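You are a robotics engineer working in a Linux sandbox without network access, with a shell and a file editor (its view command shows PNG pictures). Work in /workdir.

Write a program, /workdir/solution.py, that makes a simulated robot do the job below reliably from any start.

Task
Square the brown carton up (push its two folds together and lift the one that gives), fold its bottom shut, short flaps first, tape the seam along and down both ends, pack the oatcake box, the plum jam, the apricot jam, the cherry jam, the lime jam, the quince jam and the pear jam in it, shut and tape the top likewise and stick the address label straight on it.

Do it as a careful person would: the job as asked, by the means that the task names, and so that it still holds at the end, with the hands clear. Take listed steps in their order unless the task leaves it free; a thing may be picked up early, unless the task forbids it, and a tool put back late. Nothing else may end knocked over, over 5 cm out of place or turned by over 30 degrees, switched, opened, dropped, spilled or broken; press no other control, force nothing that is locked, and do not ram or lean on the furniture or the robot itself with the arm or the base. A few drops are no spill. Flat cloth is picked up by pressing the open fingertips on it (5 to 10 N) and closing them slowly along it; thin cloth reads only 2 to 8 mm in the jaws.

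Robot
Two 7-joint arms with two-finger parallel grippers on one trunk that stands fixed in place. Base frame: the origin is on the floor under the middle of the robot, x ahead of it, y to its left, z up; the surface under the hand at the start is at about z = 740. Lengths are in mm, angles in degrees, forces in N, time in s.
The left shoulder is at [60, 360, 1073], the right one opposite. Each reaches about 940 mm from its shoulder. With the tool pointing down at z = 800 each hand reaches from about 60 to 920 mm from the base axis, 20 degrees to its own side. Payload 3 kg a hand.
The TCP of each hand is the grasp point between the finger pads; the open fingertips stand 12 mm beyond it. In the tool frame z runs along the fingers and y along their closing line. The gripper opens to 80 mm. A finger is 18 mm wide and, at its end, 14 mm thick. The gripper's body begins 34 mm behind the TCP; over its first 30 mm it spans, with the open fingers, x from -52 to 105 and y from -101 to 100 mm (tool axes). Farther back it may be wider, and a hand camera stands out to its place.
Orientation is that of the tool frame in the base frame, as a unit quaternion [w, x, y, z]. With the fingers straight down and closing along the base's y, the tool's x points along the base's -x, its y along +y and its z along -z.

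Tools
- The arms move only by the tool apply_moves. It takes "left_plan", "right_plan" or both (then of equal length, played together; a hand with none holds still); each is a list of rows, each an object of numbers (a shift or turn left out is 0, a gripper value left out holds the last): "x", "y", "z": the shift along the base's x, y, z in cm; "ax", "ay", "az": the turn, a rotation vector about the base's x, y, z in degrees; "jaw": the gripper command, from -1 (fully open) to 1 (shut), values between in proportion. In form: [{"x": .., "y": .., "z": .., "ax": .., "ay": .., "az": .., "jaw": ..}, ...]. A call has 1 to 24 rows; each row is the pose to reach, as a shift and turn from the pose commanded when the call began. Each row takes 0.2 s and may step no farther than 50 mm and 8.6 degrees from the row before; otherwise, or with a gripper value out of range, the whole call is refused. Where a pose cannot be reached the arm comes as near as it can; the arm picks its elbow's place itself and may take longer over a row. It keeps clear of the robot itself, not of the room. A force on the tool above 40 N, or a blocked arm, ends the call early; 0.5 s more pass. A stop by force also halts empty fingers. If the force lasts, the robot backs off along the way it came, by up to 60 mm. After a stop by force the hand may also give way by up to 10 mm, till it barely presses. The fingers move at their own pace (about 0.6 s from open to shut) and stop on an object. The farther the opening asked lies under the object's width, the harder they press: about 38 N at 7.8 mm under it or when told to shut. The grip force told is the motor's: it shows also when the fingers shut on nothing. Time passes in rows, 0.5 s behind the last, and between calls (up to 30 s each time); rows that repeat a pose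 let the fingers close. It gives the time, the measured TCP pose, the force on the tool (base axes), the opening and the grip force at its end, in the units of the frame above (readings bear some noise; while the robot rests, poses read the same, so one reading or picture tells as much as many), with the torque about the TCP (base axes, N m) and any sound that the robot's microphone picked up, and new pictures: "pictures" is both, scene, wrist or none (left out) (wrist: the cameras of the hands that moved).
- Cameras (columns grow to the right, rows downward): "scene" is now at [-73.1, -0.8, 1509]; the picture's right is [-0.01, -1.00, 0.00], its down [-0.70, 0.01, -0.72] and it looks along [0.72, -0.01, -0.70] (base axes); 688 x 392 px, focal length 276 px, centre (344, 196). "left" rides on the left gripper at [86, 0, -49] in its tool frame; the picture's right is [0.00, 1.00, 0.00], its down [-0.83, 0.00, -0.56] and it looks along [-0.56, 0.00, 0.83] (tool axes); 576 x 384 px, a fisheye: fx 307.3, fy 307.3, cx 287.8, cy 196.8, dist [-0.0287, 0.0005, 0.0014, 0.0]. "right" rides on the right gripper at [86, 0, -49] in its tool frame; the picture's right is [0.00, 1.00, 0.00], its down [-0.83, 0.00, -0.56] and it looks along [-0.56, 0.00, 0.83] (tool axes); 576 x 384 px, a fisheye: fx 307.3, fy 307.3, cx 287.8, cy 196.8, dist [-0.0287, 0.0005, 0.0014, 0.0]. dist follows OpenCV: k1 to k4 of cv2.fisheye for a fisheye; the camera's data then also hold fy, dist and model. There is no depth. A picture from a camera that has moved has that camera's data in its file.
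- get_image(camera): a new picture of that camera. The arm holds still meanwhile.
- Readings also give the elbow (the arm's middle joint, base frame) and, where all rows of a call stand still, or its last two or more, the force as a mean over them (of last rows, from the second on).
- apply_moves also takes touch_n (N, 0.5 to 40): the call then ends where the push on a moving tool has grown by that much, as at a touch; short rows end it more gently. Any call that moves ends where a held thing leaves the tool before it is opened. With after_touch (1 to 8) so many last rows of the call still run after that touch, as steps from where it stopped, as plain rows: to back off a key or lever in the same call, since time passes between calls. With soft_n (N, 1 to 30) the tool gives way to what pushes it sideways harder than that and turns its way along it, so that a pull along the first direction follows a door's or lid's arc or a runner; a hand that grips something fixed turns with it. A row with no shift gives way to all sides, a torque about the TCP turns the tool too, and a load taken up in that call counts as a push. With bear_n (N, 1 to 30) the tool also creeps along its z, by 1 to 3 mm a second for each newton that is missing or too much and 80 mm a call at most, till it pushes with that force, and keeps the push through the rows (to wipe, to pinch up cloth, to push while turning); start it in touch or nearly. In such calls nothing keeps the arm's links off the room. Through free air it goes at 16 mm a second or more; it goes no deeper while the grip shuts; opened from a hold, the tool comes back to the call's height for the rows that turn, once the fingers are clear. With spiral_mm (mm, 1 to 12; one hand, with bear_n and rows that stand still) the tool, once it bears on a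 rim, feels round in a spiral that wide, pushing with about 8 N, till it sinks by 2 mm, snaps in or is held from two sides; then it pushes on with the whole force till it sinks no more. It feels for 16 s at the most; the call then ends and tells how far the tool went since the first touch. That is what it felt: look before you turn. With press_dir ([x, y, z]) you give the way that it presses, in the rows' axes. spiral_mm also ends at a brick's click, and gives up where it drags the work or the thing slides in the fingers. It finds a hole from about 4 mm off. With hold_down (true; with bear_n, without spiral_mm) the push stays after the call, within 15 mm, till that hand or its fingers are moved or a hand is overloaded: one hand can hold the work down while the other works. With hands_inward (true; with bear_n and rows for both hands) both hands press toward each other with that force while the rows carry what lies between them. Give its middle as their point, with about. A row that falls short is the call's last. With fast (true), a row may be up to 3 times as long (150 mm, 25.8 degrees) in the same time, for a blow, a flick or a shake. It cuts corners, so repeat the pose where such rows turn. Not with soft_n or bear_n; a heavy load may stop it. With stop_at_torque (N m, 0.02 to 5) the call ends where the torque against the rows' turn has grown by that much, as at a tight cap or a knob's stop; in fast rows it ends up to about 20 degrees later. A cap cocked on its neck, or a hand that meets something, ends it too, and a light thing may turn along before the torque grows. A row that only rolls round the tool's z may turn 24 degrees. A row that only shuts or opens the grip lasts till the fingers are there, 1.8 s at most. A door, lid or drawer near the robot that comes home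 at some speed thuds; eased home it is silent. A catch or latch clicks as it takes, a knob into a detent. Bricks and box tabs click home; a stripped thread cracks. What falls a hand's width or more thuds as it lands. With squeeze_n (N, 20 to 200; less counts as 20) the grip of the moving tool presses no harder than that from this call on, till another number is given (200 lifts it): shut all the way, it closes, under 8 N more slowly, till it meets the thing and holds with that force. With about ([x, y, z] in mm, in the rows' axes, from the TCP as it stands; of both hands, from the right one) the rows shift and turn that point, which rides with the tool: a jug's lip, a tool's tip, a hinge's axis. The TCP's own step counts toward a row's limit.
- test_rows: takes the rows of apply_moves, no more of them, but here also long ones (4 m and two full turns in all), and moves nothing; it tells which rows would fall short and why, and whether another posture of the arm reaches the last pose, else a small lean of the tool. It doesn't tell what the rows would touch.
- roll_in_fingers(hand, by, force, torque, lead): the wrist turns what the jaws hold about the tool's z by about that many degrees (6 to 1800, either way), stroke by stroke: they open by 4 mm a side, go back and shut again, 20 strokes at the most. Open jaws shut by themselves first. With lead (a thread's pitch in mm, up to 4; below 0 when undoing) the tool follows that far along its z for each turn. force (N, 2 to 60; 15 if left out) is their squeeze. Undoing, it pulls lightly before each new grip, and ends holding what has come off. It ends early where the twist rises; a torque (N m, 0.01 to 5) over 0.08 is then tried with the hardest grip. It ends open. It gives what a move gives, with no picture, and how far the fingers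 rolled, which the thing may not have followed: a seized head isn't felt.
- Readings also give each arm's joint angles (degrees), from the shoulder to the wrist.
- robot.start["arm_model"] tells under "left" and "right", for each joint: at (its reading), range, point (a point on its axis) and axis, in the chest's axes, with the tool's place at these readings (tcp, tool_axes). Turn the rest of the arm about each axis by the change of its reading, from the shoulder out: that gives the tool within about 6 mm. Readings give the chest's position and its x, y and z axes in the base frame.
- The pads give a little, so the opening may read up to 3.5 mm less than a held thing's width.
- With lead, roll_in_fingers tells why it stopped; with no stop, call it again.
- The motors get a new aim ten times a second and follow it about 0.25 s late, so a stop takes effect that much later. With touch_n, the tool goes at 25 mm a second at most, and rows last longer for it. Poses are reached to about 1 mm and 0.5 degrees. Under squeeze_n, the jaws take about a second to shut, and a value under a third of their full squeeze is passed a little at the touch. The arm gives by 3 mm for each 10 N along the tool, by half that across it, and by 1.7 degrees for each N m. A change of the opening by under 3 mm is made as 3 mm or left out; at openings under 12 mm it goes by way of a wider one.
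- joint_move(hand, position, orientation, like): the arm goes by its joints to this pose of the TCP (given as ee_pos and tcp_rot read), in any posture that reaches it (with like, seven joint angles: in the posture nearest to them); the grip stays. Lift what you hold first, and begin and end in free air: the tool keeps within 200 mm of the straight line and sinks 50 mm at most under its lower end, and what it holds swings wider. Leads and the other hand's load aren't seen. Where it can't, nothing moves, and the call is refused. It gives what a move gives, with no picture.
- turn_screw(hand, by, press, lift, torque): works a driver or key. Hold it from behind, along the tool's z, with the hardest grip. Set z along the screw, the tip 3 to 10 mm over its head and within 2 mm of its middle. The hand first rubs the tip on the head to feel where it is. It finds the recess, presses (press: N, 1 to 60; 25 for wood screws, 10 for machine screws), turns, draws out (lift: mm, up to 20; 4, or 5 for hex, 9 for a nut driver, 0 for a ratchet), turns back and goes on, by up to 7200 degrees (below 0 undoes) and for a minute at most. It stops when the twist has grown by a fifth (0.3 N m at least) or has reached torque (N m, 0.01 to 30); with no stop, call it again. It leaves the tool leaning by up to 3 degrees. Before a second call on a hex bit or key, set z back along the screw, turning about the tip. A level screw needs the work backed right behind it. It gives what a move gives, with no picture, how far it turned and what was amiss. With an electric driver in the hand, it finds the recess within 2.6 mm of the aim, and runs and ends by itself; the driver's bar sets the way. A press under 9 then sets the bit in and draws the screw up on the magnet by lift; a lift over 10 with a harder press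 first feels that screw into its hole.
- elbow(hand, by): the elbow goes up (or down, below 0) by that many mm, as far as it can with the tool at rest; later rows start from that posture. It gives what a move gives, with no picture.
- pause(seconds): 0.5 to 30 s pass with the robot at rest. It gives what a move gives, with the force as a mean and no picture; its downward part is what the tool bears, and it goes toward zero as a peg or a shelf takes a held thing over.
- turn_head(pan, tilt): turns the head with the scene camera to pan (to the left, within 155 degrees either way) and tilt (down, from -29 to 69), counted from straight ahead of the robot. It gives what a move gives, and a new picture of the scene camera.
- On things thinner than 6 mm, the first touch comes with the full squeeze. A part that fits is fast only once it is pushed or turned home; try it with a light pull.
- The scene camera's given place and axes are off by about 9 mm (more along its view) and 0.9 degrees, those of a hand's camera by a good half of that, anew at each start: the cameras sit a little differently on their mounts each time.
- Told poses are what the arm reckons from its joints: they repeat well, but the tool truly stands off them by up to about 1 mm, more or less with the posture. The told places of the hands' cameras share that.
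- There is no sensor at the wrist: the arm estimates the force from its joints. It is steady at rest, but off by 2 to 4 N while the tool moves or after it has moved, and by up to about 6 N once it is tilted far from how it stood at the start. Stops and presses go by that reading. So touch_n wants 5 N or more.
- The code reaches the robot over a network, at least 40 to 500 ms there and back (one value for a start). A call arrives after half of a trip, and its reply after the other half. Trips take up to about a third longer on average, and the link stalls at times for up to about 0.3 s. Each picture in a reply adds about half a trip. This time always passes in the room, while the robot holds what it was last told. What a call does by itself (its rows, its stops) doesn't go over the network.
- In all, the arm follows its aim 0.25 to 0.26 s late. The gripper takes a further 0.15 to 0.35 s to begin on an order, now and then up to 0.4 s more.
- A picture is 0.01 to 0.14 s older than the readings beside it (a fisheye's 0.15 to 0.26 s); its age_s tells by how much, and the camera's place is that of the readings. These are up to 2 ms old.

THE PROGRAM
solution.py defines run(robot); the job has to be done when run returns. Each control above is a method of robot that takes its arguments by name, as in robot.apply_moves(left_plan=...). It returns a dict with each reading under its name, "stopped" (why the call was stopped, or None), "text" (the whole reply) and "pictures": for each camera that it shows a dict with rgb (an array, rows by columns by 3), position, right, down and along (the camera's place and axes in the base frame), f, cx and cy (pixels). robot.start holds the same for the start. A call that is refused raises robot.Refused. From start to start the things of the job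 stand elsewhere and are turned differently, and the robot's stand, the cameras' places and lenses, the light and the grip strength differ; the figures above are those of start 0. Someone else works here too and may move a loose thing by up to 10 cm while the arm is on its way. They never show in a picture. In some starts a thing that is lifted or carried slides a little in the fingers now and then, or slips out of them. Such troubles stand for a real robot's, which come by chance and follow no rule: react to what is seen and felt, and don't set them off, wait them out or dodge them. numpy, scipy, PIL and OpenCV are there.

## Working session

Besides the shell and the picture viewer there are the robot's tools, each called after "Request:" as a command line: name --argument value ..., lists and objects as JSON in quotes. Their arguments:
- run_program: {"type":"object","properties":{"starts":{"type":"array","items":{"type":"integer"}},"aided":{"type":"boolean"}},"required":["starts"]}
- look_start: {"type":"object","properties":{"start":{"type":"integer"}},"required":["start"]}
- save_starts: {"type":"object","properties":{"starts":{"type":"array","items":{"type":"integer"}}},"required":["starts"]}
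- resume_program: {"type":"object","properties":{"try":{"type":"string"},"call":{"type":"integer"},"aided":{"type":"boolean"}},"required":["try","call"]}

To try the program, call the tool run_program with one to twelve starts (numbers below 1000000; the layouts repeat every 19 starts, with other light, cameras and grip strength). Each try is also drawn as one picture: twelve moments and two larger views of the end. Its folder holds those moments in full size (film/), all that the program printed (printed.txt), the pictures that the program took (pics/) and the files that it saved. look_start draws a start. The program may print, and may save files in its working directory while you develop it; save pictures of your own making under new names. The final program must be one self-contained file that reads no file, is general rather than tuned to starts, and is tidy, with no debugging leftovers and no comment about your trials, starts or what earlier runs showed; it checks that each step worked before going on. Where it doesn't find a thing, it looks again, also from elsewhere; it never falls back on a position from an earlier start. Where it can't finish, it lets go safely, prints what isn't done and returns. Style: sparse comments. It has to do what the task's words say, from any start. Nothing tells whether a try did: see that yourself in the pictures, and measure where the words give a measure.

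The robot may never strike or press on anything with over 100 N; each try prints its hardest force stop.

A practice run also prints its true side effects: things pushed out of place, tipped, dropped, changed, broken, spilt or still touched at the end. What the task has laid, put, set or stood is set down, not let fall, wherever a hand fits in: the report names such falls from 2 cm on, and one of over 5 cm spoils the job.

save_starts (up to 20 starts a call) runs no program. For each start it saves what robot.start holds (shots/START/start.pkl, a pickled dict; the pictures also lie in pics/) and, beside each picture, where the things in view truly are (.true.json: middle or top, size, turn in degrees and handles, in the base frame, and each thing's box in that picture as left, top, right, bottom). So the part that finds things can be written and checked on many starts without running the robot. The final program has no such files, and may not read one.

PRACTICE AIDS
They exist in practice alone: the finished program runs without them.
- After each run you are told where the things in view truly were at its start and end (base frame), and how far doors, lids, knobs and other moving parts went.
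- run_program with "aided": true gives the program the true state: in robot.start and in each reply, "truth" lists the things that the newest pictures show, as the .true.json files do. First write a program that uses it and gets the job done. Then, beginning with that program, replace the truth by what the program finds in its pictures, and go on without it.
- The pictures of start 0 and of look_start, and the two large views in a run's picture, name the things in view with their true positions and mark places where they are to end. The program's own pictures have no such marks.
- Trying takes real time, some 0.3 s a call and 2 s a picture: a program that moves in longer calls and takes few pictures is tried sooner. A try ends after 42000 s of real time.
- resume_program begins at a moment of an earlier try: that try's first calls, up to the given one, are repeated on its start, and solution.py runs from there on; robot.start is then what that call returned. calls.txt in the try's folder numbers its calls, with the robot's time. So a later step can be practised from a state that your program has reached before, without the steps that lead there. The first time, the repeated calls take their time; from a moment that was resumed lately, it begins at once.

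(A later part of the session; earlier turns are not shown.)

```bash
cd /workdir; for s in 100 138 62 119; do echo == $s; python3 dev/lg.py 138_start$s 'CARTON (bottom|top) 2 guess \([0-9., ]*\) \[(87|90)|STEP (6|11|12)|MARGIN|REFUSED|FAIL|limit|left the' | cut -c1-180; done
```

```text
== 100
242 MARGIN left 7 <lambda>>tumble>begin
268 shut:1826>perform:1742>play:249 row 15 (right hand): the held thing left the tool
285 CARTON bottom 2 guess (558.2, 283.5, 16.8) [87, 87, 44, 44] got (557.7, 283.8, 16.8) [85, 84, 44, 44] 0.77 true (559.0, 284.5, -162.8) [87, 87, 43, 43] [89.9]
285 STEP 6 taping the bottom wall 683
303 CARTON bottom 2 guess (584.7, 260.8, 42.0) [87, 87, 44, 44] got (565.0, 243.6, 41.4) [86, 86, 44, 42] 0.74 true (566.5, 243.0, -138.2) [87, 87, 42, 42] [89.9]
321 CARTON bottom 2 guess (623.5, 217.7, 42.0) [87, 87, 44, 44] got (624.6, 217.0, 41.3) [86, 87, 46, 42] 0.71 true (625.0, 217.0, -138.3) [87, 87, 42, 42] [89.9]
344 REFUSED joint_move it found no way there; nothing moved [ 674.  102. 1260.] [ -26.   45.   79.   91.  -96.   19. -125.]
344 REFUSED joint_move it found no way there; nothing moved [ 674.  102. 1260.] [ -27.   49.   83.   92.  -99.   22. -126.]
344 REFUSED joint_move it found no way there; nothing moved [ 674.  102. 1260.] [ -25.   42.   75.   91.  -93.   15. -124.]
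344 REFUSED joint_move it found no way there; nothing moved [ 674.  102. 1260.] [ -24.   40.   73.   91.  -91.   14. -124.]
344 REFUSED joint_move it found no way there; nothing moved [ 674.  102. 1260.] [ -21.   35.   66.   91.  -86.    9. -124.]
354 REFUSED joint_move it found no way there; nothing moved [ 674.  102. 1260.] [ -26.   45.   79.   91.  -96.   19. -125.]
360 MARGIN right 8 run_tape>handle>get_ready
415 CARTON bottom 2 guess (624.6, 217.0, 41.3) [90, 90, 90, 90] got (627.2, 209.1, 46.4) [92, 88, 90, 88] 0.69 true (628.0, 209.5, -133.2) [90, 90, 90, 90] [89.9]
429 CARTON bottom 2 guess (562.7, 284.1, 21.0) [90, 90, 90, 90] got (551.0, 280.1, 21.0) [88, 102, 88, 88] 0.76 true (552.5, 279.5, -158.6) [90, 90, 90, 90] [89.9]
443 CARTON bottom 2 guess (562.7, 284.1, 21.0) [90, 90, 90, 90] got (552.1, 277.1, 21.0) [92, 90, 86, 86] 0.76 true (553.0, 279.0, -158.9) [90, 90, 90, 90] [89.9]
559 MARGIN left 9 <lambda>>stow>put
594 MARGIN left 4 <lambda>>stow>put
637 CARTON top 2 guess (559.3, 282.0, 14.4) [87, 87, 44, 44] got (559.5, 281.2, 14.9) [86, 87, 44, 44] 0.8 true (561.5, 282.5, -165.0) [87, 87, 43, 43] [89.9]
637 STEP 11 taping the top wall 1731
657 CARTON top 2 guess (584.7, 260.8, 42.0) [87, 87, 44, 44] got (609.3, 281.3, 41.4) [84, 86, 44, 42] 0.72 true (610.0, 280.5, -138.5) [87, 87, 42, 43] [89.9]
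662 MARGIN right -8 slide>tumble>begin
676 CARTON top 2 guess (623.5, 217.7, 42.0) [87, 87, 44, 44] got (628.9, 219.8, 40.7) [86, 86, 44, 44] 0.73 true (630.0, 220.5, -139.5) [87, 87, 42, 42] [89.9]
701 MARGIN right 1 run_tape>handle>get_ready
718 FAIL <lambda>:2026>tape:2126>tape:1849>run_tape:1885>begin:1728>travel:2240>travel:802>require:36 NoWay('the arm takes no safe posture')
== 138
285 CARTON bottom 2 guess (560.7, 288.5, 19.6) [87, 87, 44, 44] got (561.1, 289.5, 20.4) [86, 84, 44, 44] 0.78 true (560.5, 290.5, -160.1) [87, 87, 43, 43] [89.9]
285 STEP 6 taping the bottom wall 726
303 CARTON bottom 2 guess (581.4, 264.8, 42.4) [87, 87, 44, 44] got (563.6, 247.0, 42.4) [86, 88, 46, 42] 0.75 true (563.5, 247.5, -138.0) [87, 87, 42, 42] [89.9]
319 CARTON bottom 2 guess (620.5, 222.0, 42.4) [87, 87, 44, 44] got (621.8, 221.1, 41.9) [86, 85, 46, 42] 0.71 true (621.5, 220.5, -138.0) [87, 87, 42, 42] [89.9]
346 MARGIN right 8 run_tape>handle>get_ready
402 CARTON bottom 2 guess (621.8, 221.1, 41.9) [90, 90, 90, 90] got (625.0, 213.8, 46.4) [97, 90, 88, 90] 0.7 true (624.5, 213.5, -134.0) [90, 90, 90, 90] [89.9]
416 CARTON bottom 2 guess (559.2, 288.0, 21.4) [90, 90, 90, 90] got (551.3, 281.9, 22.3) [70, 90, 90, 90] 0.71 true (550.5, 284.0, -158.5) [90, 90, 90, 90] [89.9]
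430 CARTON bottom 2 guess (559.2, 288.0, 21.4) [90, 90, 90, 90] got (550.7, 282.6, 22.3) [70, 90, 90, 90] 0.7 true (550.0, 284.0, -158.3) [90, 90, 90, 90] [89.9]
509 REFUSED joint_move it found no way there; nothing moved [ 497.  342. 1100.] [ -47.  -13.   50.  133.    4.   68. -161.]
509 REFUSED joint_move it found no way there; nothing moved [ 497.  342. 1100.] [ -49.  -13.   51.  133.    5.   68. -162.]
509 REFUSED joint_move it found no way there; nothing moved [ 497.  342. 1100.] [ -45.  -12.   47.  133.    3.   68. -161.]
509 REFUSED joint_move it found no way there; nothing moved [ 497.  342. 1100.] [ -53.  -14.   55.  133.    6.   68. -163.]
509 REFUSED joint_move it found no way there; nothing moved [ 497.  342. 1100.] [ -43.  -12.   46.  133.    3.   68. -160.]
514 REFUSED joint_move it found no way there; nothing moved [ 560.  300. 1080.] [  0.   0.   0. 125.   0.  60.   0.]
551 MARGIN left 7 <lambda>>stow>put
590 MARGIN left 8 <lambda>>stow>put
633 CARTON top 2 guess (558.6, 289.2, 17.2) [87, 87, 44, 44] got (558.7, 287.6, 17.2) [84, 84, 44, 44] 0.81 true (558.5, 289.5, -163.1) [87, 87, 44, 43] [89.9]
633 STEP 11 taping the top wall 1798
655 CARTON top 2 guess (581.4, 264.8, 42.4) [87, 87, 44, 44] got (570.0, 250.8, 42.0) [86, 86, 44, 44] 0.77 true (569.5, 252.5, -138.7) [87, 87, 43, 43] [89.9]
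671 CARTON top 2 guess (620.5, 222.0, 42.4) [87, 87, 44, 44] got (609.1, 209.5, 42.5) [84, 86, 44, 44] 0.76 true (608.5, 210.5, -138.0) [87, 87, 43, 43] [89.9]
685 CARTON top 2 guess (620.5, 222.0, 42.4) [87, 87, 44, 44] got (610.2, 208.3, 42.7) [86, 86, 44, 44] 0.76 true (611.0, 208.5, -137.8) [87, 87, 43, 43] [89.9]
716 MARGIN right 10 run_tape>handle>get_ready
733 FAIL <lambda>:2026>tape:2126>tape:1849>run_tape:1885>begin:1728>travel:2240>travel:802>require:36 NoWay('the arm takes no safe posture')
== 62
283 MARGIN left 7 <lambda>>tumble>begin
326 CARTON bottom 2 guess (560.3, 283.5, 18.1) [87, 87, 44, 44] got (559.5, 284.5, 18.7) [86, 86, 44, 44] 0.79 true (561.5, 284.5, -161.6) [87, 87, 44, 44] [89.9]
326 STEP 6 taping the bottom wall 802
344 CARTON bottom 2 guess (584.7, 260.8, 42.0) [87, 87, 44, 44] got (559.4, 238.5, 41.4) [88, 88, 46, 44] 0.74 true (561.0, 238.5, -138.2) [87, 87, 43, 43] [89.9]
360 CARTON bottom 2 guess (623.5, 217.7, 42.0) [87, 87, 44, 44] got (624.3, 218.4, 41.0) [86, 87, 46, 44] 0.71 true (626.0, 218.0, -138.3) [87, 87, 43, 43] [89.9]
387 MARGIN right 1 run_tape>handle>get_ready
441 CARTON bottom 2 guess (624.3, 218.4, 41.0) [90, 90, 90, 90] got (627.0, 212.1, 45.4) [120, 70, 90, 90] 0.69 true (628.5, 211.5, -134.0) [90, 90, 90, 90] [89.7]
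455 CARTON bottom 2 guess (562.7, 284.1, 21.0) [90, 90, 90, 90] got (566.1, 284.1, 21.3) [66, 88, 90, 90] 0.71 true (567.5, 285.5, -158.6) [90, 90, 90, 90] [89.7]
506 MARGIN left 5 fetch>pick>pick
571 MARGIN left 9 <lambda>>stow>put
606 MARGIN left 6 <lambda>>stow>put
649 CARTON top 2 guess (555.2, 282.1, 14.3) [87, 87, 44, 44] got (555.0, 281.6, 14.3) [84, 84, 44, 44] 0.77 true (556.5, 282.0, -165.5) [87, 87, 44, 44] [89.6]
649 STEP 11 taping the top wall 1799
671 CARTON top 2 guess (584.7, 260.8, 42.0) [87, 87, 44, 44] got (592.3, 266.5, 40.6) [86, 84, 44, 44] 0.74 true (594.0, 266.0, -139.0) [87, 87, 43, 43] [89.6]
685 CARTON top 2 guess (623.5, 217.7, 42.0) [87, 87, 44, 44] got (627.3, 221.1, 40.8) [86, 84, 44, 44] 0.72 true (629.0, 221.0, -139.0) [87, 87, 43, 43] [89.7]
716 MARGIN right 8 run_tape>handle>get_ready
733 FAIL <lambda>:2026>tape:2126>tape:1849>run_tape:1885>begin:1728>travel:2240>travel:802>require:36 NoWay('the arm takes no safe posture')
== 119
238 MARGIN left 5 <lambda>>tumble>begin
264 shut:1826>perform:1742>play:249 row 18 (right hand): the held thing left the tool
281 CARTON bottom 2 guess (557.4, 284.4, 18.0) [87, 87, 44, 44] got (558.5, 284.8, 18.5) [85, 84, 44, 44] 0.79 true (559.5, 285.0, -161.0) [87, 87, 43, 43] [89.9]
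281 STEP 6 taping the bottom wall 658
299 CARTON bottom 2 guess (584.7, 260.8, 42.0) [87, 87, 44, 44] got (566.6, 242.8, 41.7) [86, 88, 44, 42] 0.74 true (567.0, 243.5, -138.2) [87, 87, 42, 43] [89.9]
317 CARTON bottom 2 guess (623.5, 217.7, 42.0) [87, 87, 44, 44] got (624.9, 217.3, 40.5) [84, 87, 42, 44] 0.69 true (626.0, 219.0, -138.3) [87, 87, 42, 42] [89.9]
344 MARGIN right 7 run_tape>handle>get_ready
402 CARTON bottom 2 guess (624.9, 217.3, 40.5) [90, 90, 90, 90] got (627.1, 209.2, 45.3) [68, 90, 90, 88] 0.68 true (628.0, 210.5, -133.8) [90, 90, 90, 90] [89.9]
416 CARTON bottom 2 guess (562.7, 284.1, 21.0) [90, 90, 90, 90] got (544.1, 275.7, 21.2) [68, 92, 90, 90] 0.74 true (545.0, 277.0, -158.9) [90, 90, 90, 90] [89.9]
430 CARTON bottom 2 guess (562.7, 284.1, 21.0) [90, 90, 90, 90] got (544.2, 275.3, 21.2) [68, 88, 90, 90] 0.74 true (545.0, 277.0, -158.9) [90, 90, 90, 90] [89.9]
556 MARGIN left 8 <lambda>>stow>put
594 MARGIN left 9 <lambda>>stow>put
620 shut:1826>perform:1742>play:249 row 14 (right hand): the held thing left the tool
621 shut:1826>perform:1742>play:249 row 3 (left hand): passed its limit at 61 N 
638 CARTON top 2 guess (559.4, 281.8, 13.0) [87, 87, 44, 44] got (560.0, 282.0, 13.1) [84, 84, 44, 44] 0.79 true (561.0, 283.5, -166.7) [87, 87, 43, 43] [89.9]
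638 STEP 11 taping the top wall 1689
659 CARTON top 2 guess (584.7, 260.8, 42.0) [87, 87, 44, 44] got (574.2, 250.2, 40.4) [86, 84, 44, 44] 0.76 true (574.5, 250.5, -139.3) [87, 87, 43, 43] [89.9]
677 CARTON top 2 guess (623.5, 217.7, 42.0) [87, 87, 44, 44] got (616.7, 210.4, 41.0) [84, 86, 42, 44] 0.74 true (618.5, 211.5, -138.7) [87, 87, 43, 43] [89.9]
708 MARGIN right 7 run_tape>handle>get_ready
766 CARTON top 2 guess (616.7, 210.4, 41.0) [90, 90, 90, 90] got (618.2, 209.8, 40.7) [110, 90, 86, 84] 0.8 true (619.5, 210.5, -138.7) [90, 90, 90, 90] [89.9]
780 CARTON top 2 guess (578.9, 312.0, 39.0) [90, 90, 90, 90] got (579.4, 309.0, 38.4) [110, 96, 84, 88] 0.78 true (579.5, 309.5, -141.7) [90, 90, 90, 90] [89.9]
780 STEP 12 sticking the label on wall 2183
796 MARGIN left 6 stick_label>lay_label>begin
810 CARTON top 2 guess (579.4, 309.0, 38.4) [90, 90, 90, 90] got (579.2, 309.9, 38.2) [110, 94, 84, 86] 0.66 true (579.5, 310.0, -141.8) [90, 90, 90, 90] [89.9]
825 CARTON top 2 guess (579.2, 309.9, 38.2) [90, 90, 90, 90] got (578.5, 310.8, 38.7) [120, 108, 84, 86] 0.65 true (579.5, 310.0, -141.8) [90, 90, 90, 90] [89.9]
```

```bash
cd /workdir; python3 - <<'E'
import json
for run,a,b in (('138_start100',703,719),('138_start62',720,734),('138_start119',715,745)):
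  print(run)
  for l in open(f'/workdir/runs/{run}/log.jsonl'):
    r=json.loads(l)
    if a<=r['n']<=b and 'left_joint angles' in r: print(r['n'],r['call'][:5],r['where'][-62:],[round(x) for x in r['left_ee_pos']],[round(x) for x in r['left_joint angles']],r['note'][:80])
E
```

```text
138_start100
703 apply 26>tape:1849>run_tape:1883>handle:1555>get_ready:1877>play:249 [684, 151, 1085] [-19, 8, 33, 122, 122, 38, 39] 
704 apply 26>tape:1849>run_tape:1883>handle:1555>get_ready:1878>play:249 [574, 308, 1085] [-29, -13, 20, 147, 108, 62, 46] 
705 apply 26>tape:1849>run_tape:1883>handle:1555>get_ready:1880>play:249 [575, 308, 1085] [-29, -13, 20, 147, 108, 62, 45] 
706 apply travel:2240>travel:795>set_out:807>change_posture:836>play:249 [560, 284, 994] [-26, -6, 27, 143, 74, 42, -27] 
707 apply travel:2240>travel:795>set_out:807>change_posture:836>play:249 [585, 271, 967] [-21, 1, 30, 140, 47, 24, -81] 
708 apply travel:2240>travel:795>set_out:807>change_posture:841>play:249 [586, 271, 967] [-21, 1, 30, 140, 46, 24, -81] 
709 joint l:2240>travel:795>set_out:807>change_posture:845>reposture:307 [586, 271, 967] [-21, 1, 30, 140, 46, 24, -81] 
710 apply :1849>run_tape:1885>begin:1728>travel:2240>travel:797>play:249 [584, 271, 966] [-21, 1, 30, 140, 47, 24, -81] 
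711 apply travel:2240>travel:795>set_out:807>change_posture:836>play:249 [584, 271, 966] [-21, 1, 30, 140, 47, 24, -81] 
712 apply travel:2240>travel:795>set_out:807>change_posture:841>play:249 [584, 271, 966] [-21, 1, 30, 140, 47, 24, -81] 
713 joint l:2240>travel:795>set_out:807>change_posture:845>reposture:307 [585, 271, 966] [-21, 1, 30, 140, 47, 24, -81] 
714 apply :1849>run_tape:1885>begin:1728>travel:2240>travel:797>play:249 [585, 272, 967] [-21, 1, 30, 140, 46, 25, -81] 
715 apply travel:2240>travel:795>set_out:807>change_posture:836>play:249 [585, 272, 967] [-21, 1, 30, 140, 46, 25, -81] 
716 apply travel:2240>travel:795>set_out:807>change_posture:841>play:249 [585, 272, 967] [-21, 1, 30, 140, 46, 25, -81] 
717 joint l:2240>travel:795>set_out:807>change_posture:845>reposture:307 [585, 272, 967] [-21, 1, 30, 140, 46, 24, -80] 
718 apply :1849>run_tape:1885>begin:1728>travel:2240>travel:797>play:249 [585, 272, 967] [-21, 1, 30, 140, 46, 24, -80] 
138_start62
720 apply 26>tape:1849>run_tape:1883>handle:1555>get_ready:1880>play:249 [575, 308, 1085] [-26, -13, 17, 147, 107, 61, 45] 
721 apply travel:2240>travel:795>set_out:807>change_posture:836>play:249 [560, 285, 992] [-23, -6, 24, 143, 74, 41, -28] 
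722 apply travel:2240>travel:795>set_out:807>change_posture:836>play:249 [583, 272, 966] [-18, 0, 27, 141, 48, 24, -82] 
723 apply travel:2240>travel:795>set_out:807>change_posture:841>play:249 [583, 272, 966] [-18, 0, 27, 140, 48, 24, -82] 
724 joint l:2240>travel:795>set_out:807>change_posture:845>reposture:307 [583, 272, 966] [-18, 0, 27, 140, 48, 24, -82] 
725 apply :1849>run_tape:1885>begin:1728>travel:2240>travel:797>play:249 [583, 273, 967] [-18, 0, 27, 140, 46, 25, -80] 
726 apply travel:2240>travel:795>set_out:807>change_posture:836>play:249 [583, 273, 967] [-18, 0, 27, 140, 46, 25, -80] 
727 apply travel:2240>travel:795>set_out:807>change_posture:841>play:249 [583, 273, 967] [-18, 0, 27, 140, 46, 25, -80] 
728 joint l:2240>travel:795>set_out:807>change_posture:845>reposture:307 [584, 272, 967] [-18, 0, 27, 141, 48, 24, -81] 
729 apply :1849>run_tape:1885>begin:1728>travel:2240>travel:797>play:249 [583, 273, 966] [-18, 0, 27, 141, 46, 24, -81] 
730 apply travel:2240>travel:795>set_out:807>change_posture:836>play:249 [583, 273, 966] [-18, 0, 27, 141, 46, 24, -81] 
731 apply travel:2240>travel:795>set_out:807>change_posture:841>play:249 [583, 273, 966] [-18, 0, 27, 141, 46, 24, -81] 
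732 joint l:2240>travel:795>set_out:807>change_posture:845>reposture:307 [583, 273, 966] [-18, 0, 27, 141, 46, 24, -81] 
733 apply :1849>run_tape:1885>begin:1728>travel:2240>travel:797>play:249 [583, 272, 966] [-18, 0, 27, 141, 48, 24, -81] 
138_start119
715 apply :1849>run_tape:1885>begin:1728>travel:2240>travel:797>play:249 [572, 262, 967] [29, -1, -18, 142, 47, 23, -80] 
716 apply tape:2126>tape:1849>run_tape:1886>play:249 [572, 262, 915] [29, 7, -17, 141, 63, 20, -94] 
717 apply tape:2126>tape:1849>run_tape:1887>play:249 [572, 261, 860] [29, 16, -16, 137, 80, 20, -110] 
718 apply tape:2126>tape:1849>run_tape:1889>play:249 [572, 261, 860] [29, 16, -16, 137, 80, 20, -110] 
719 apply tape:2126>tape:1849>run_tape:1891>play:249 [572, 261, 860] [29, 16, -16, 137, 80, 20, -110] heard: rip
720 apply tape:2126>tape:1849>run_tape:1892>play:249 [572, 261, 860] [29, 16, -16, 137, 80, 20, -110] heard: snap, rip, rip
721 apply tape:2126>tape:1849>run_tape:1892>play:249 [572, 261, 860] [29, 16, -16, 137, 80, 20, -110] 
722 apply tape:2126>tape:1849>run_tape:1893>press:301>shift:279>play:249 [572, 261, 859] [29, 16, -16, 137, 80, 20, -110] heard: rip
723 apply tape:2126>tape:1849>run_tape:1893>press:301>shift:279>play:249 [572, 261, 859] [29, 16, -16, 137, 80, 20, -110] 
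724 apply tape:2126>tape:1849>run_tape:1893>press:301>shift:279>play:249 [572, 261, 859] [29, 16, -16, 137, 80, 20, -110] 
725 apply tape:2126>tape:1849>run_tape:1893>press:301>shift:279>play:249 [572, 261, 859] [29, 16, -16, 137, 80, 20, -110] 
726 apply tape:2126>tape:1849>run_tape:1893>press:301>shift:279>play:249 [572, 261, 859] [29, 16, -16, 137, 80, 20, -110] 
727 apply tape:2126>tape:1849>run_tape:1895>play:249 [572, 261, 859] [29, 16, -16, 137, 80, 20, -110] heard: rip, rip, rip
728 apply tape:2126>tape:1849>run_tape:1896>play:249 [572, 261, 868] [30, 14, -16, 138, 78, 20, -108] 
729 apply tape:2126>tape:1849>run_tape:1897>play:249 [315, 490, 1145] [-12, -53, -12, 151, -8, 81, -67] 
730 apply tape:2126>tape:1849>run_tape:1898>play:249 [315, 490, 1145] [-12, -53, -12, 151, -8, 81, -67] heard: rip, rip
731 apply tape:2126>tape:1849>run_tape:1898>play:249 [315, 490, 1145] [-12, -53, -12, 151, -8, 81, -67] heard: rip, rip
732 apply tape:2126>tape:1849>run_tape:1898>play:249 [315, 490, 1145] [-12, -53, -12, 151, -8, 81, -67] 
733 apply tape:2126>tape:1849>run_tape:1899>play:249 [642, 182, 1032] [5, 12, 13, 110, -2, 57, -31] 
734 apply tape:2126>tape:1849>run_tape:1901>play:249 [670, 186, 878] [6, 29, 11, 110, -6, 41, -30] 
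735 apply tape:2126>tape:1849>run_tape:1902>play:249 [670, 187, 857] [6, 31, 10, 110, -6, 38, -29] 
736 apply tape:2126>tape:1849>run_tape:1903>play:249 [671, 186, 857] [6, 31, 10, 110, -6, 38, -29] heard: rip
737 apply tape:2126>tape:1849>run_tape:1904>play:249 [671, 186, 857] [6, 31, 10, 110, -6, 38, -29] heard: rip, snap, rip
738 apply tape:2126>tape:1849>run_tape:1905>play:249 [671, 186, 857] [6, 31, 10, 110, -6, 38, -29] 
739 apply tape:2126>tape:1849>run_tape:1906>play:249 [561, 221, 1135] [2, -8, 12, 119, 3, 68, -36] 
740 apply tape:2126>tape:1849>run_tape:1908>play:249 [295, 513, 1165] [-13, -54, -15, 148, -10, 85, -70] 
741 apply tape:2126>tape:1849>run_tape:1909>handle:1555>play:249 [294, 513, 1165] [-13, -54, -15, 148, -10, 85, -70] heard: snap
742 apply 695>put_on_table:1520>put:1492>travel:2240>travel:797>play:249 [294, 513, 1165] [-14, -54, -14, 148, -10, 85, -71] 
743 apply 695>put_on_table:1520>put:1492>travel:2240>travel:797>play:249 [295, 513, 1165] [-14, -54, -14, 148, -10, 85, -71] 
744 apply :1555>errand:1695>put_on_table:1520>put:1497>feel:289>play:249 [294, 513, 1165] [-14, -54, -14, 148, -10, 85, -71] 
745 apply :1695>put_on_table:1520>put:1501>let_go:1506>grip:283>play:249 [294, 513, 1165] [-14, -54, -14, 148, -10, 85, -71] 
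```

```bash
cd /workdir; ls; wc -l src/p*.py; ls runs 2>/dev/null | tail -8; ls dev | head -100
```

```text
__pycache__
dev
pics
runs
shots
solution.py
src
src_075
src_095
src_105
src_110
src_115
src_123
src_127
start0
v
   312 src/p1_core.py
   340 src/p2_view.py
   216 src/p3_pilot.py
   225 src/p4_moves.py
   117 src/p5_carton.py
   932 src/p6_job.py
  2142 total
135_start81
136_start62
137_start100
137_start81
138_start100
138_start119
138_start138
138_start62
T5.json
cam.py
data.py
e.py
e1.py
ed.py
ends.py
fake.py
fakejob.py
flap.py
flap2.py
flap3.py
flip.py
kin.py
last.sh
lay.py
lg.py
lib.py
lib0.py
mc.py
mk.sh
pack.py
rep.py
sheet.py
swivel.py
t1.py
t10.py
t100.py
t101.py
t102.py
t103.py
t104.py
t105.py
t106.py
t107.py
t108.py
t109.py
t11.py
t110.py
t111.py
t112.py
t113.py
t114.py
t115.py
t116.py
t117.py
t118.py
t119.py
t12.py
t120.py
t121.py
t122.py
t123.py
t124.py
t125.py
t126.py
t127.py
t128.py
t129.py
t13.py
t130.py
t131.py
t14.py
t15.py
t16.py
t17.py
t18.py
t19.py
t2.py
t20.py
t21.py
t22.py
t23.py
t24.py
t25.py
t26.py
t27.py
t28.py
t29.py
t3.py
t30.py
t31.py
t32.py
t33.py
t34.py
t35.py
t36.py
t37.py
t4.py
t40.py
t41.py
t42.py
t43.py
t44.py
t45.py
t46.py
t47.py
t48.py
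t49.py
t5.py
```

```bash
cd /workdir/src; cat p3_pilot.py
```

```text
# ---------------------------------------------------------------- routes

BODY = np.array([(i * x, y, z) for x, half, z in ((20, 103, -35), (30, 96, -78), (24, 103, -112))
                 for i in (-1, 1) for y in np.linspace(-half, half, 7)]
                + [(x, y, z) for x, z in ((-52, -40), (45, -55), (73, -51), (101, -56), (108, -85), (-45, -160), (45, -160))
                   for y in (-24, 0, 24)] + [(-35, -72, -128), (-72, -35, -128), (-52, -52, -150)])
AMPLE = 20
EASY_POSTURE = vec(0, 0, 0, 125, 0, 60, 0)
Way = namedtuple('Way', 'margin plain top entry arc postures')


def hand_points(opening):
    fingers = [(x, side * (opening / 2 + t), z) for side in (-1, 1) for x in (-9, 9)
               for t, z in ((0, 12), (14, 12), (0, -12), (20, -12), (26, -30))]
    return np.r_[BODY, fingers]


def raised(waypoint, z):
    return (vec(*waypoint[0][:2], max(z, waypoint[0][2])), *waypoint[1:])


def densify(path):
    return [path[0]] + [row[0] for row in subdivide([path], 50, 10)]


class Pilot(Bot):
    """Finds ways through free air, and postures that keep the arms off the room."""

    def __init__(self, robot):
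        super().__init__(robot)
        chest = vec(*robot.start['chest position'])
        self.arms = {h: Arm(robot.start['arm_model'][h], chest) for h in SIDES}
        self.table, self.half_width = BASE, 600
        self.things = []
        self.home = {h: vec(560, side * 300, 1080) for h, side in SIDES.items()}
        self.load = {h: np.zeros((0, 3)) for h in SIDES}

    def gap(self, P, skip=None):
        """How far points are from the side walls and from all things but one."""
        return np.min([self.half_width + 15 - abs(self.table.local(P)[..., 1])]
                      + [thing.gap(P) for thing in self.things if thing is not skip], 0)

    def room(self, hand, p, R, opening=80, skip=None):
        """How far a hand and its load stay from walls and things at these poses."""
        P = p[..., None, :] + np.r_[hand_points(opening), self.load[hand]] @ R.swapaxes(-1, -2)
        return self.gap(P, skip).min(-1)

    def room_along(self, hand, path, **options):
        return self.room(hand, np.array([w[0] for w in path]), np.array([w[1] for w in path]), **options).min()

    def margin(self, hand, q):
        P, radii = self.arms[hand].links(q)
        gap = np.minimum(self.gap(P), P[..., 2] - TABLE) - radii
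        trunk = np.hypot(P[..., 0], P[..., 1]).min(1) - 190
        return np.minimum(np.minimum(gap.min(1), trunk), 3 * self.arms[hand].slack(q))

    def trace(self, hand, q, path):
        """Follows a path from many postures at once. Gives the last postures and the least margins."""
        least = np.inf
        for w in path:
            q, miss = self.arms[hand].follow(q, *w[:2])
            least = np.minimum(least, self.margin(hand, q) - 20 * np.maximum(miss - 1, 0))
        return q, least

    def postures(self, hand, p, R):
        arm = self.arms[hand]
        share = np.random.default_rng(0).uniform(.15, .85, (160, 7))
        q, miss = arm.follow(arm.low + (arm.high - arm.low) * share, p, R, rounds=25)
        return q[(miss < .5) & (self.margin(hand, q) > 0)]

    def apart(self, hand, p, R):
        """How far a hand and its load stay from the other arm at these poses."""
        other = LEFT if hand == RIGHT else RIGHT
        balls, radii = self.arms[other].links(self.joints(other)[None])
        tcp, axes = self.pose(other)
        balls, radii = np.r_[balls[0], tcp + BODY[::3] @ axes.T], np.r_[radii, [25] * len(BODY[::3])]
        P = p[..., None, :] + np.r_[BODY[::2], self.load[hand]] @ R.swapaxes(-1, -2)
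        return (np.linalg.norm(P[..., None, :] - balls, axis=-1) - radii).min((-1, -2))

    def flight(self, hand, start, goal, spare):
        """Poses from over start to over goal, as low as they pass all things with room to spare."""
        def lowest(start, goal):
            for z in min(start[0][2], goal[0][2]) + np.arange(0, 500, 20):
                poses = [raised(start, z)] + swing(hand, raised(start, z), raised(goal, z))
                P = np.array([p + np.r_[hand_points(80), self.load[hand]] @ R.T for p, R, *_ in poses])
                if min([P[..., 2].min() - JAR_TOP] + [thing.gap(P).min() for thing in self.things]) > spare:
                    break
            return poses[:-1] + [raised(goal, z)]

        return lowest(lowest(start, start)[0], lowest(goal, goal)[0])

    def plan(self, hand, path, like=None):
        """A way to a path's start, at some height over things."""
        ways = []
        for spare in 18, 70:
            ways.append(self.way_along(hand, self.flight(hand, self.aim[hand], path[0], spare), path, like))
            if ways[-1].margin > 12:
                break
        return max(ways, key=lambda way: way.margin)

    def way_along(self, hand, flight, path, like):
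        """Goes straight if the arm can do the whole path after that,
        else along an arc or by the joints into a better posture. Plain is the margin without the joints' move."""
        top, entry = flight[0], flight[-1]
        onward = densify([entry] + path)
        q, _ = self.trace(hand, self.joints(hand)[None], densify([self.aim[hand], top]))

        def judge(flight):
            there, margin = self.trace(hand, q, flight)
            after = self.trace(hand, there, onward)[1][0]
            return (min(margin[0], self.room_along(hand, flight) + 2), there,
                    after if like is None or norm(there - like) < 120 else min(after, 0))

        during, _, after = judge(flight)
        straight = Way(min(during, after), min(during, after), top, entry, [], [])
        Q = self.postures(hand, *entry[:2]) if straight.margin < AMPLE else []
        if not len(Q):
            return straight
        between = q + (Q - q) * np.linspace(0, 1, 15)[1:, None, None]
        margins = self.trace(hand, Q, onward)[1]
        for joints, middle in zip(between[:-1], sin(np.linspace(0, 180, 15)[1:])):
            p, R, _, _ = self.arms[hand].forward(joints)
            stray = middle * abs(Q - q)[:, :3].max(1) / 4
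            margins = np.min([margins, self.margin(hand, joints) - stray, self.room(hand, p, R) - 5,
                              self.apart(hand, p, R), p[:, 2] - min(top[0][2], entry[0][2]) + 75], 0)
        merit = (np.minimum(margins, 2 * AMPLE) - .25 * np.maximum(abs(Q[:, [0, 2]]) - 70, 0).sum(1)
                 - .08 * np.linalg.norm(Q - (q if like is None else like), axis=1))
        if like is not None:
            merit[np.linalg.norm(Q - like, axis=1) > 120] -= 100
        best = np.argsort(-merit)[:5]
        if margins[best[0]] < straight.margin + 3:
            return straight
        arc = densify([top] + list(zip(*self.arms[hand].forward(between[:, best[0]])[:2])))
        during, there, after = judge(arc)
        if during < 5 or norm(there - Q[best[0]]) > 120:
            return straight._replace(margin=margins[best[0]], postures=Q[best])
        return Way(margins[best[0]], after, top, entry, arc, Q[best] if after < min(AMPLE, margins[best[0]] - 5) else [])

    def travel(self, paths, frame=BASE, like=None, detour=False):
        """Brings each hand to the start of its path, in a posture that can do the rest."""
        paths = {h: [frame.pose(*w) for w in path] for h, path in paths.items()}
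        for _ in range(3):
            ways = {h: self.set_out(h, path, like, detour) for h, path in paths.items()}
            self.glide({h: way.top for h, way in ways.items() if not way.arc and not len(way.postures)})
            self.play({h: [(*w, *way.entry[2:]) for w in swing(h, self.aim[h], way.entry)] + paths[h][:1]
                       for h, way in ways.items()}, step=47, degrees=8)
            paths = {h: path for h, path in paths.items() if self.margin_along(h, path) < min(8, ways[h].margin - 8)}
            if not paths:
                return
        require(all(self.margin_along(h, path) > -8 for h, path in paths.items()), 'the arm takes no safe posture', NoWay)

    def set_out(self, hand, path, like, detour):
        """Chooses a way, and changes the arm's posture if that asks for it. Failing that, it starts from elsewhere."""
        way = self.plan(hand, path, like)
        if way.margin >= 0 and self.change_posture(hand, way):
            return way
        for remedy in ((self.rest, partial(self.raise_elbow, hand)) if detour else
                       (partial(self.draw_back, hand), partial(self.travel, {hand: [way.entry]}, detour=True))):
            with suppress(NoWay):
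                remedy()
            way = self.plan(hand, path, like)
            if (way.margin > min(0, self.margin_along(hand, [])) - 5
                    and (self.change_posture(hand, way) or self.change_posture_here(hand, way))):
                return way
        raise NoWay('no safe way for the arm')

    def margin_along(self, hand, path):
        return self.trace(hand, self.joints(hand)[None], densify([self.aim[hand]] + path))[1][0]

    def draw_back(self, hand):
        """Takes a hand up into free air, and unwinds its arm."""
        self.travel({hand: [(self.home[hand], DOWN)]}, detour=True)
        if norm(self.joints(hand) - EASY_POSTURE) > 90:
            with suppress(self.robot.Refused):
                self.reposture(hand, *self.aim[hand], EASY_POSTURE)

    def glide(self, goals):
        if any(norm(w[0] - self.aim[h][0]) > 3 for h, w in goals.items()):
            self.play({h: [w] for h, w in goals.items()})

    def change_posture(self, hand, way):
        """A long move by the joints may sink, so after an arc the hand first rises."""
        if way.arc:
            self.play({hand: way.arc})
        if not len(way.postures):
            return True
        far = way.arc and norm(self.joints(hand) - way.postures[0]) > 50
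        goal = raised(way.entry, min(way.entry[0][2] + 80, 1100)) if far else way.entry
        self.play({hand: [goal if way.arc else way.top]})
        for like in way.postures:
            try:
                with suppress(self.robot.Refused):
                    self.reposture(hand, *goal[:2], like)
                    return True
            except Stopped:
                return False
        return way.plain > 3

    def change_posture_here(self, hand, way):
        """Takes a posture from which a straight flight ends in one that the way asks for."""
        for like, margin in zip(*self.trace(hand, way.postures, swing(hand, way.entry, self.aim[hand]))):
            if margin > 0:
                with suppress(self.robot.Refused):
                    self.reposture(hand, *self.aim[hand], like)
                    return True
        return False

    def mind_elbow(self, hand, path, frame):
        """Raises the elbow if it would swing into the room along a path."""
        if self.margin_along(hand, [frame.pose(*w) for w in path]) < AMPLE:
            self.raise_elbow(hand)

    def raise_elbow(self, hand):
        self.state = self.robot.elbow(hand=hand, by=80)
```

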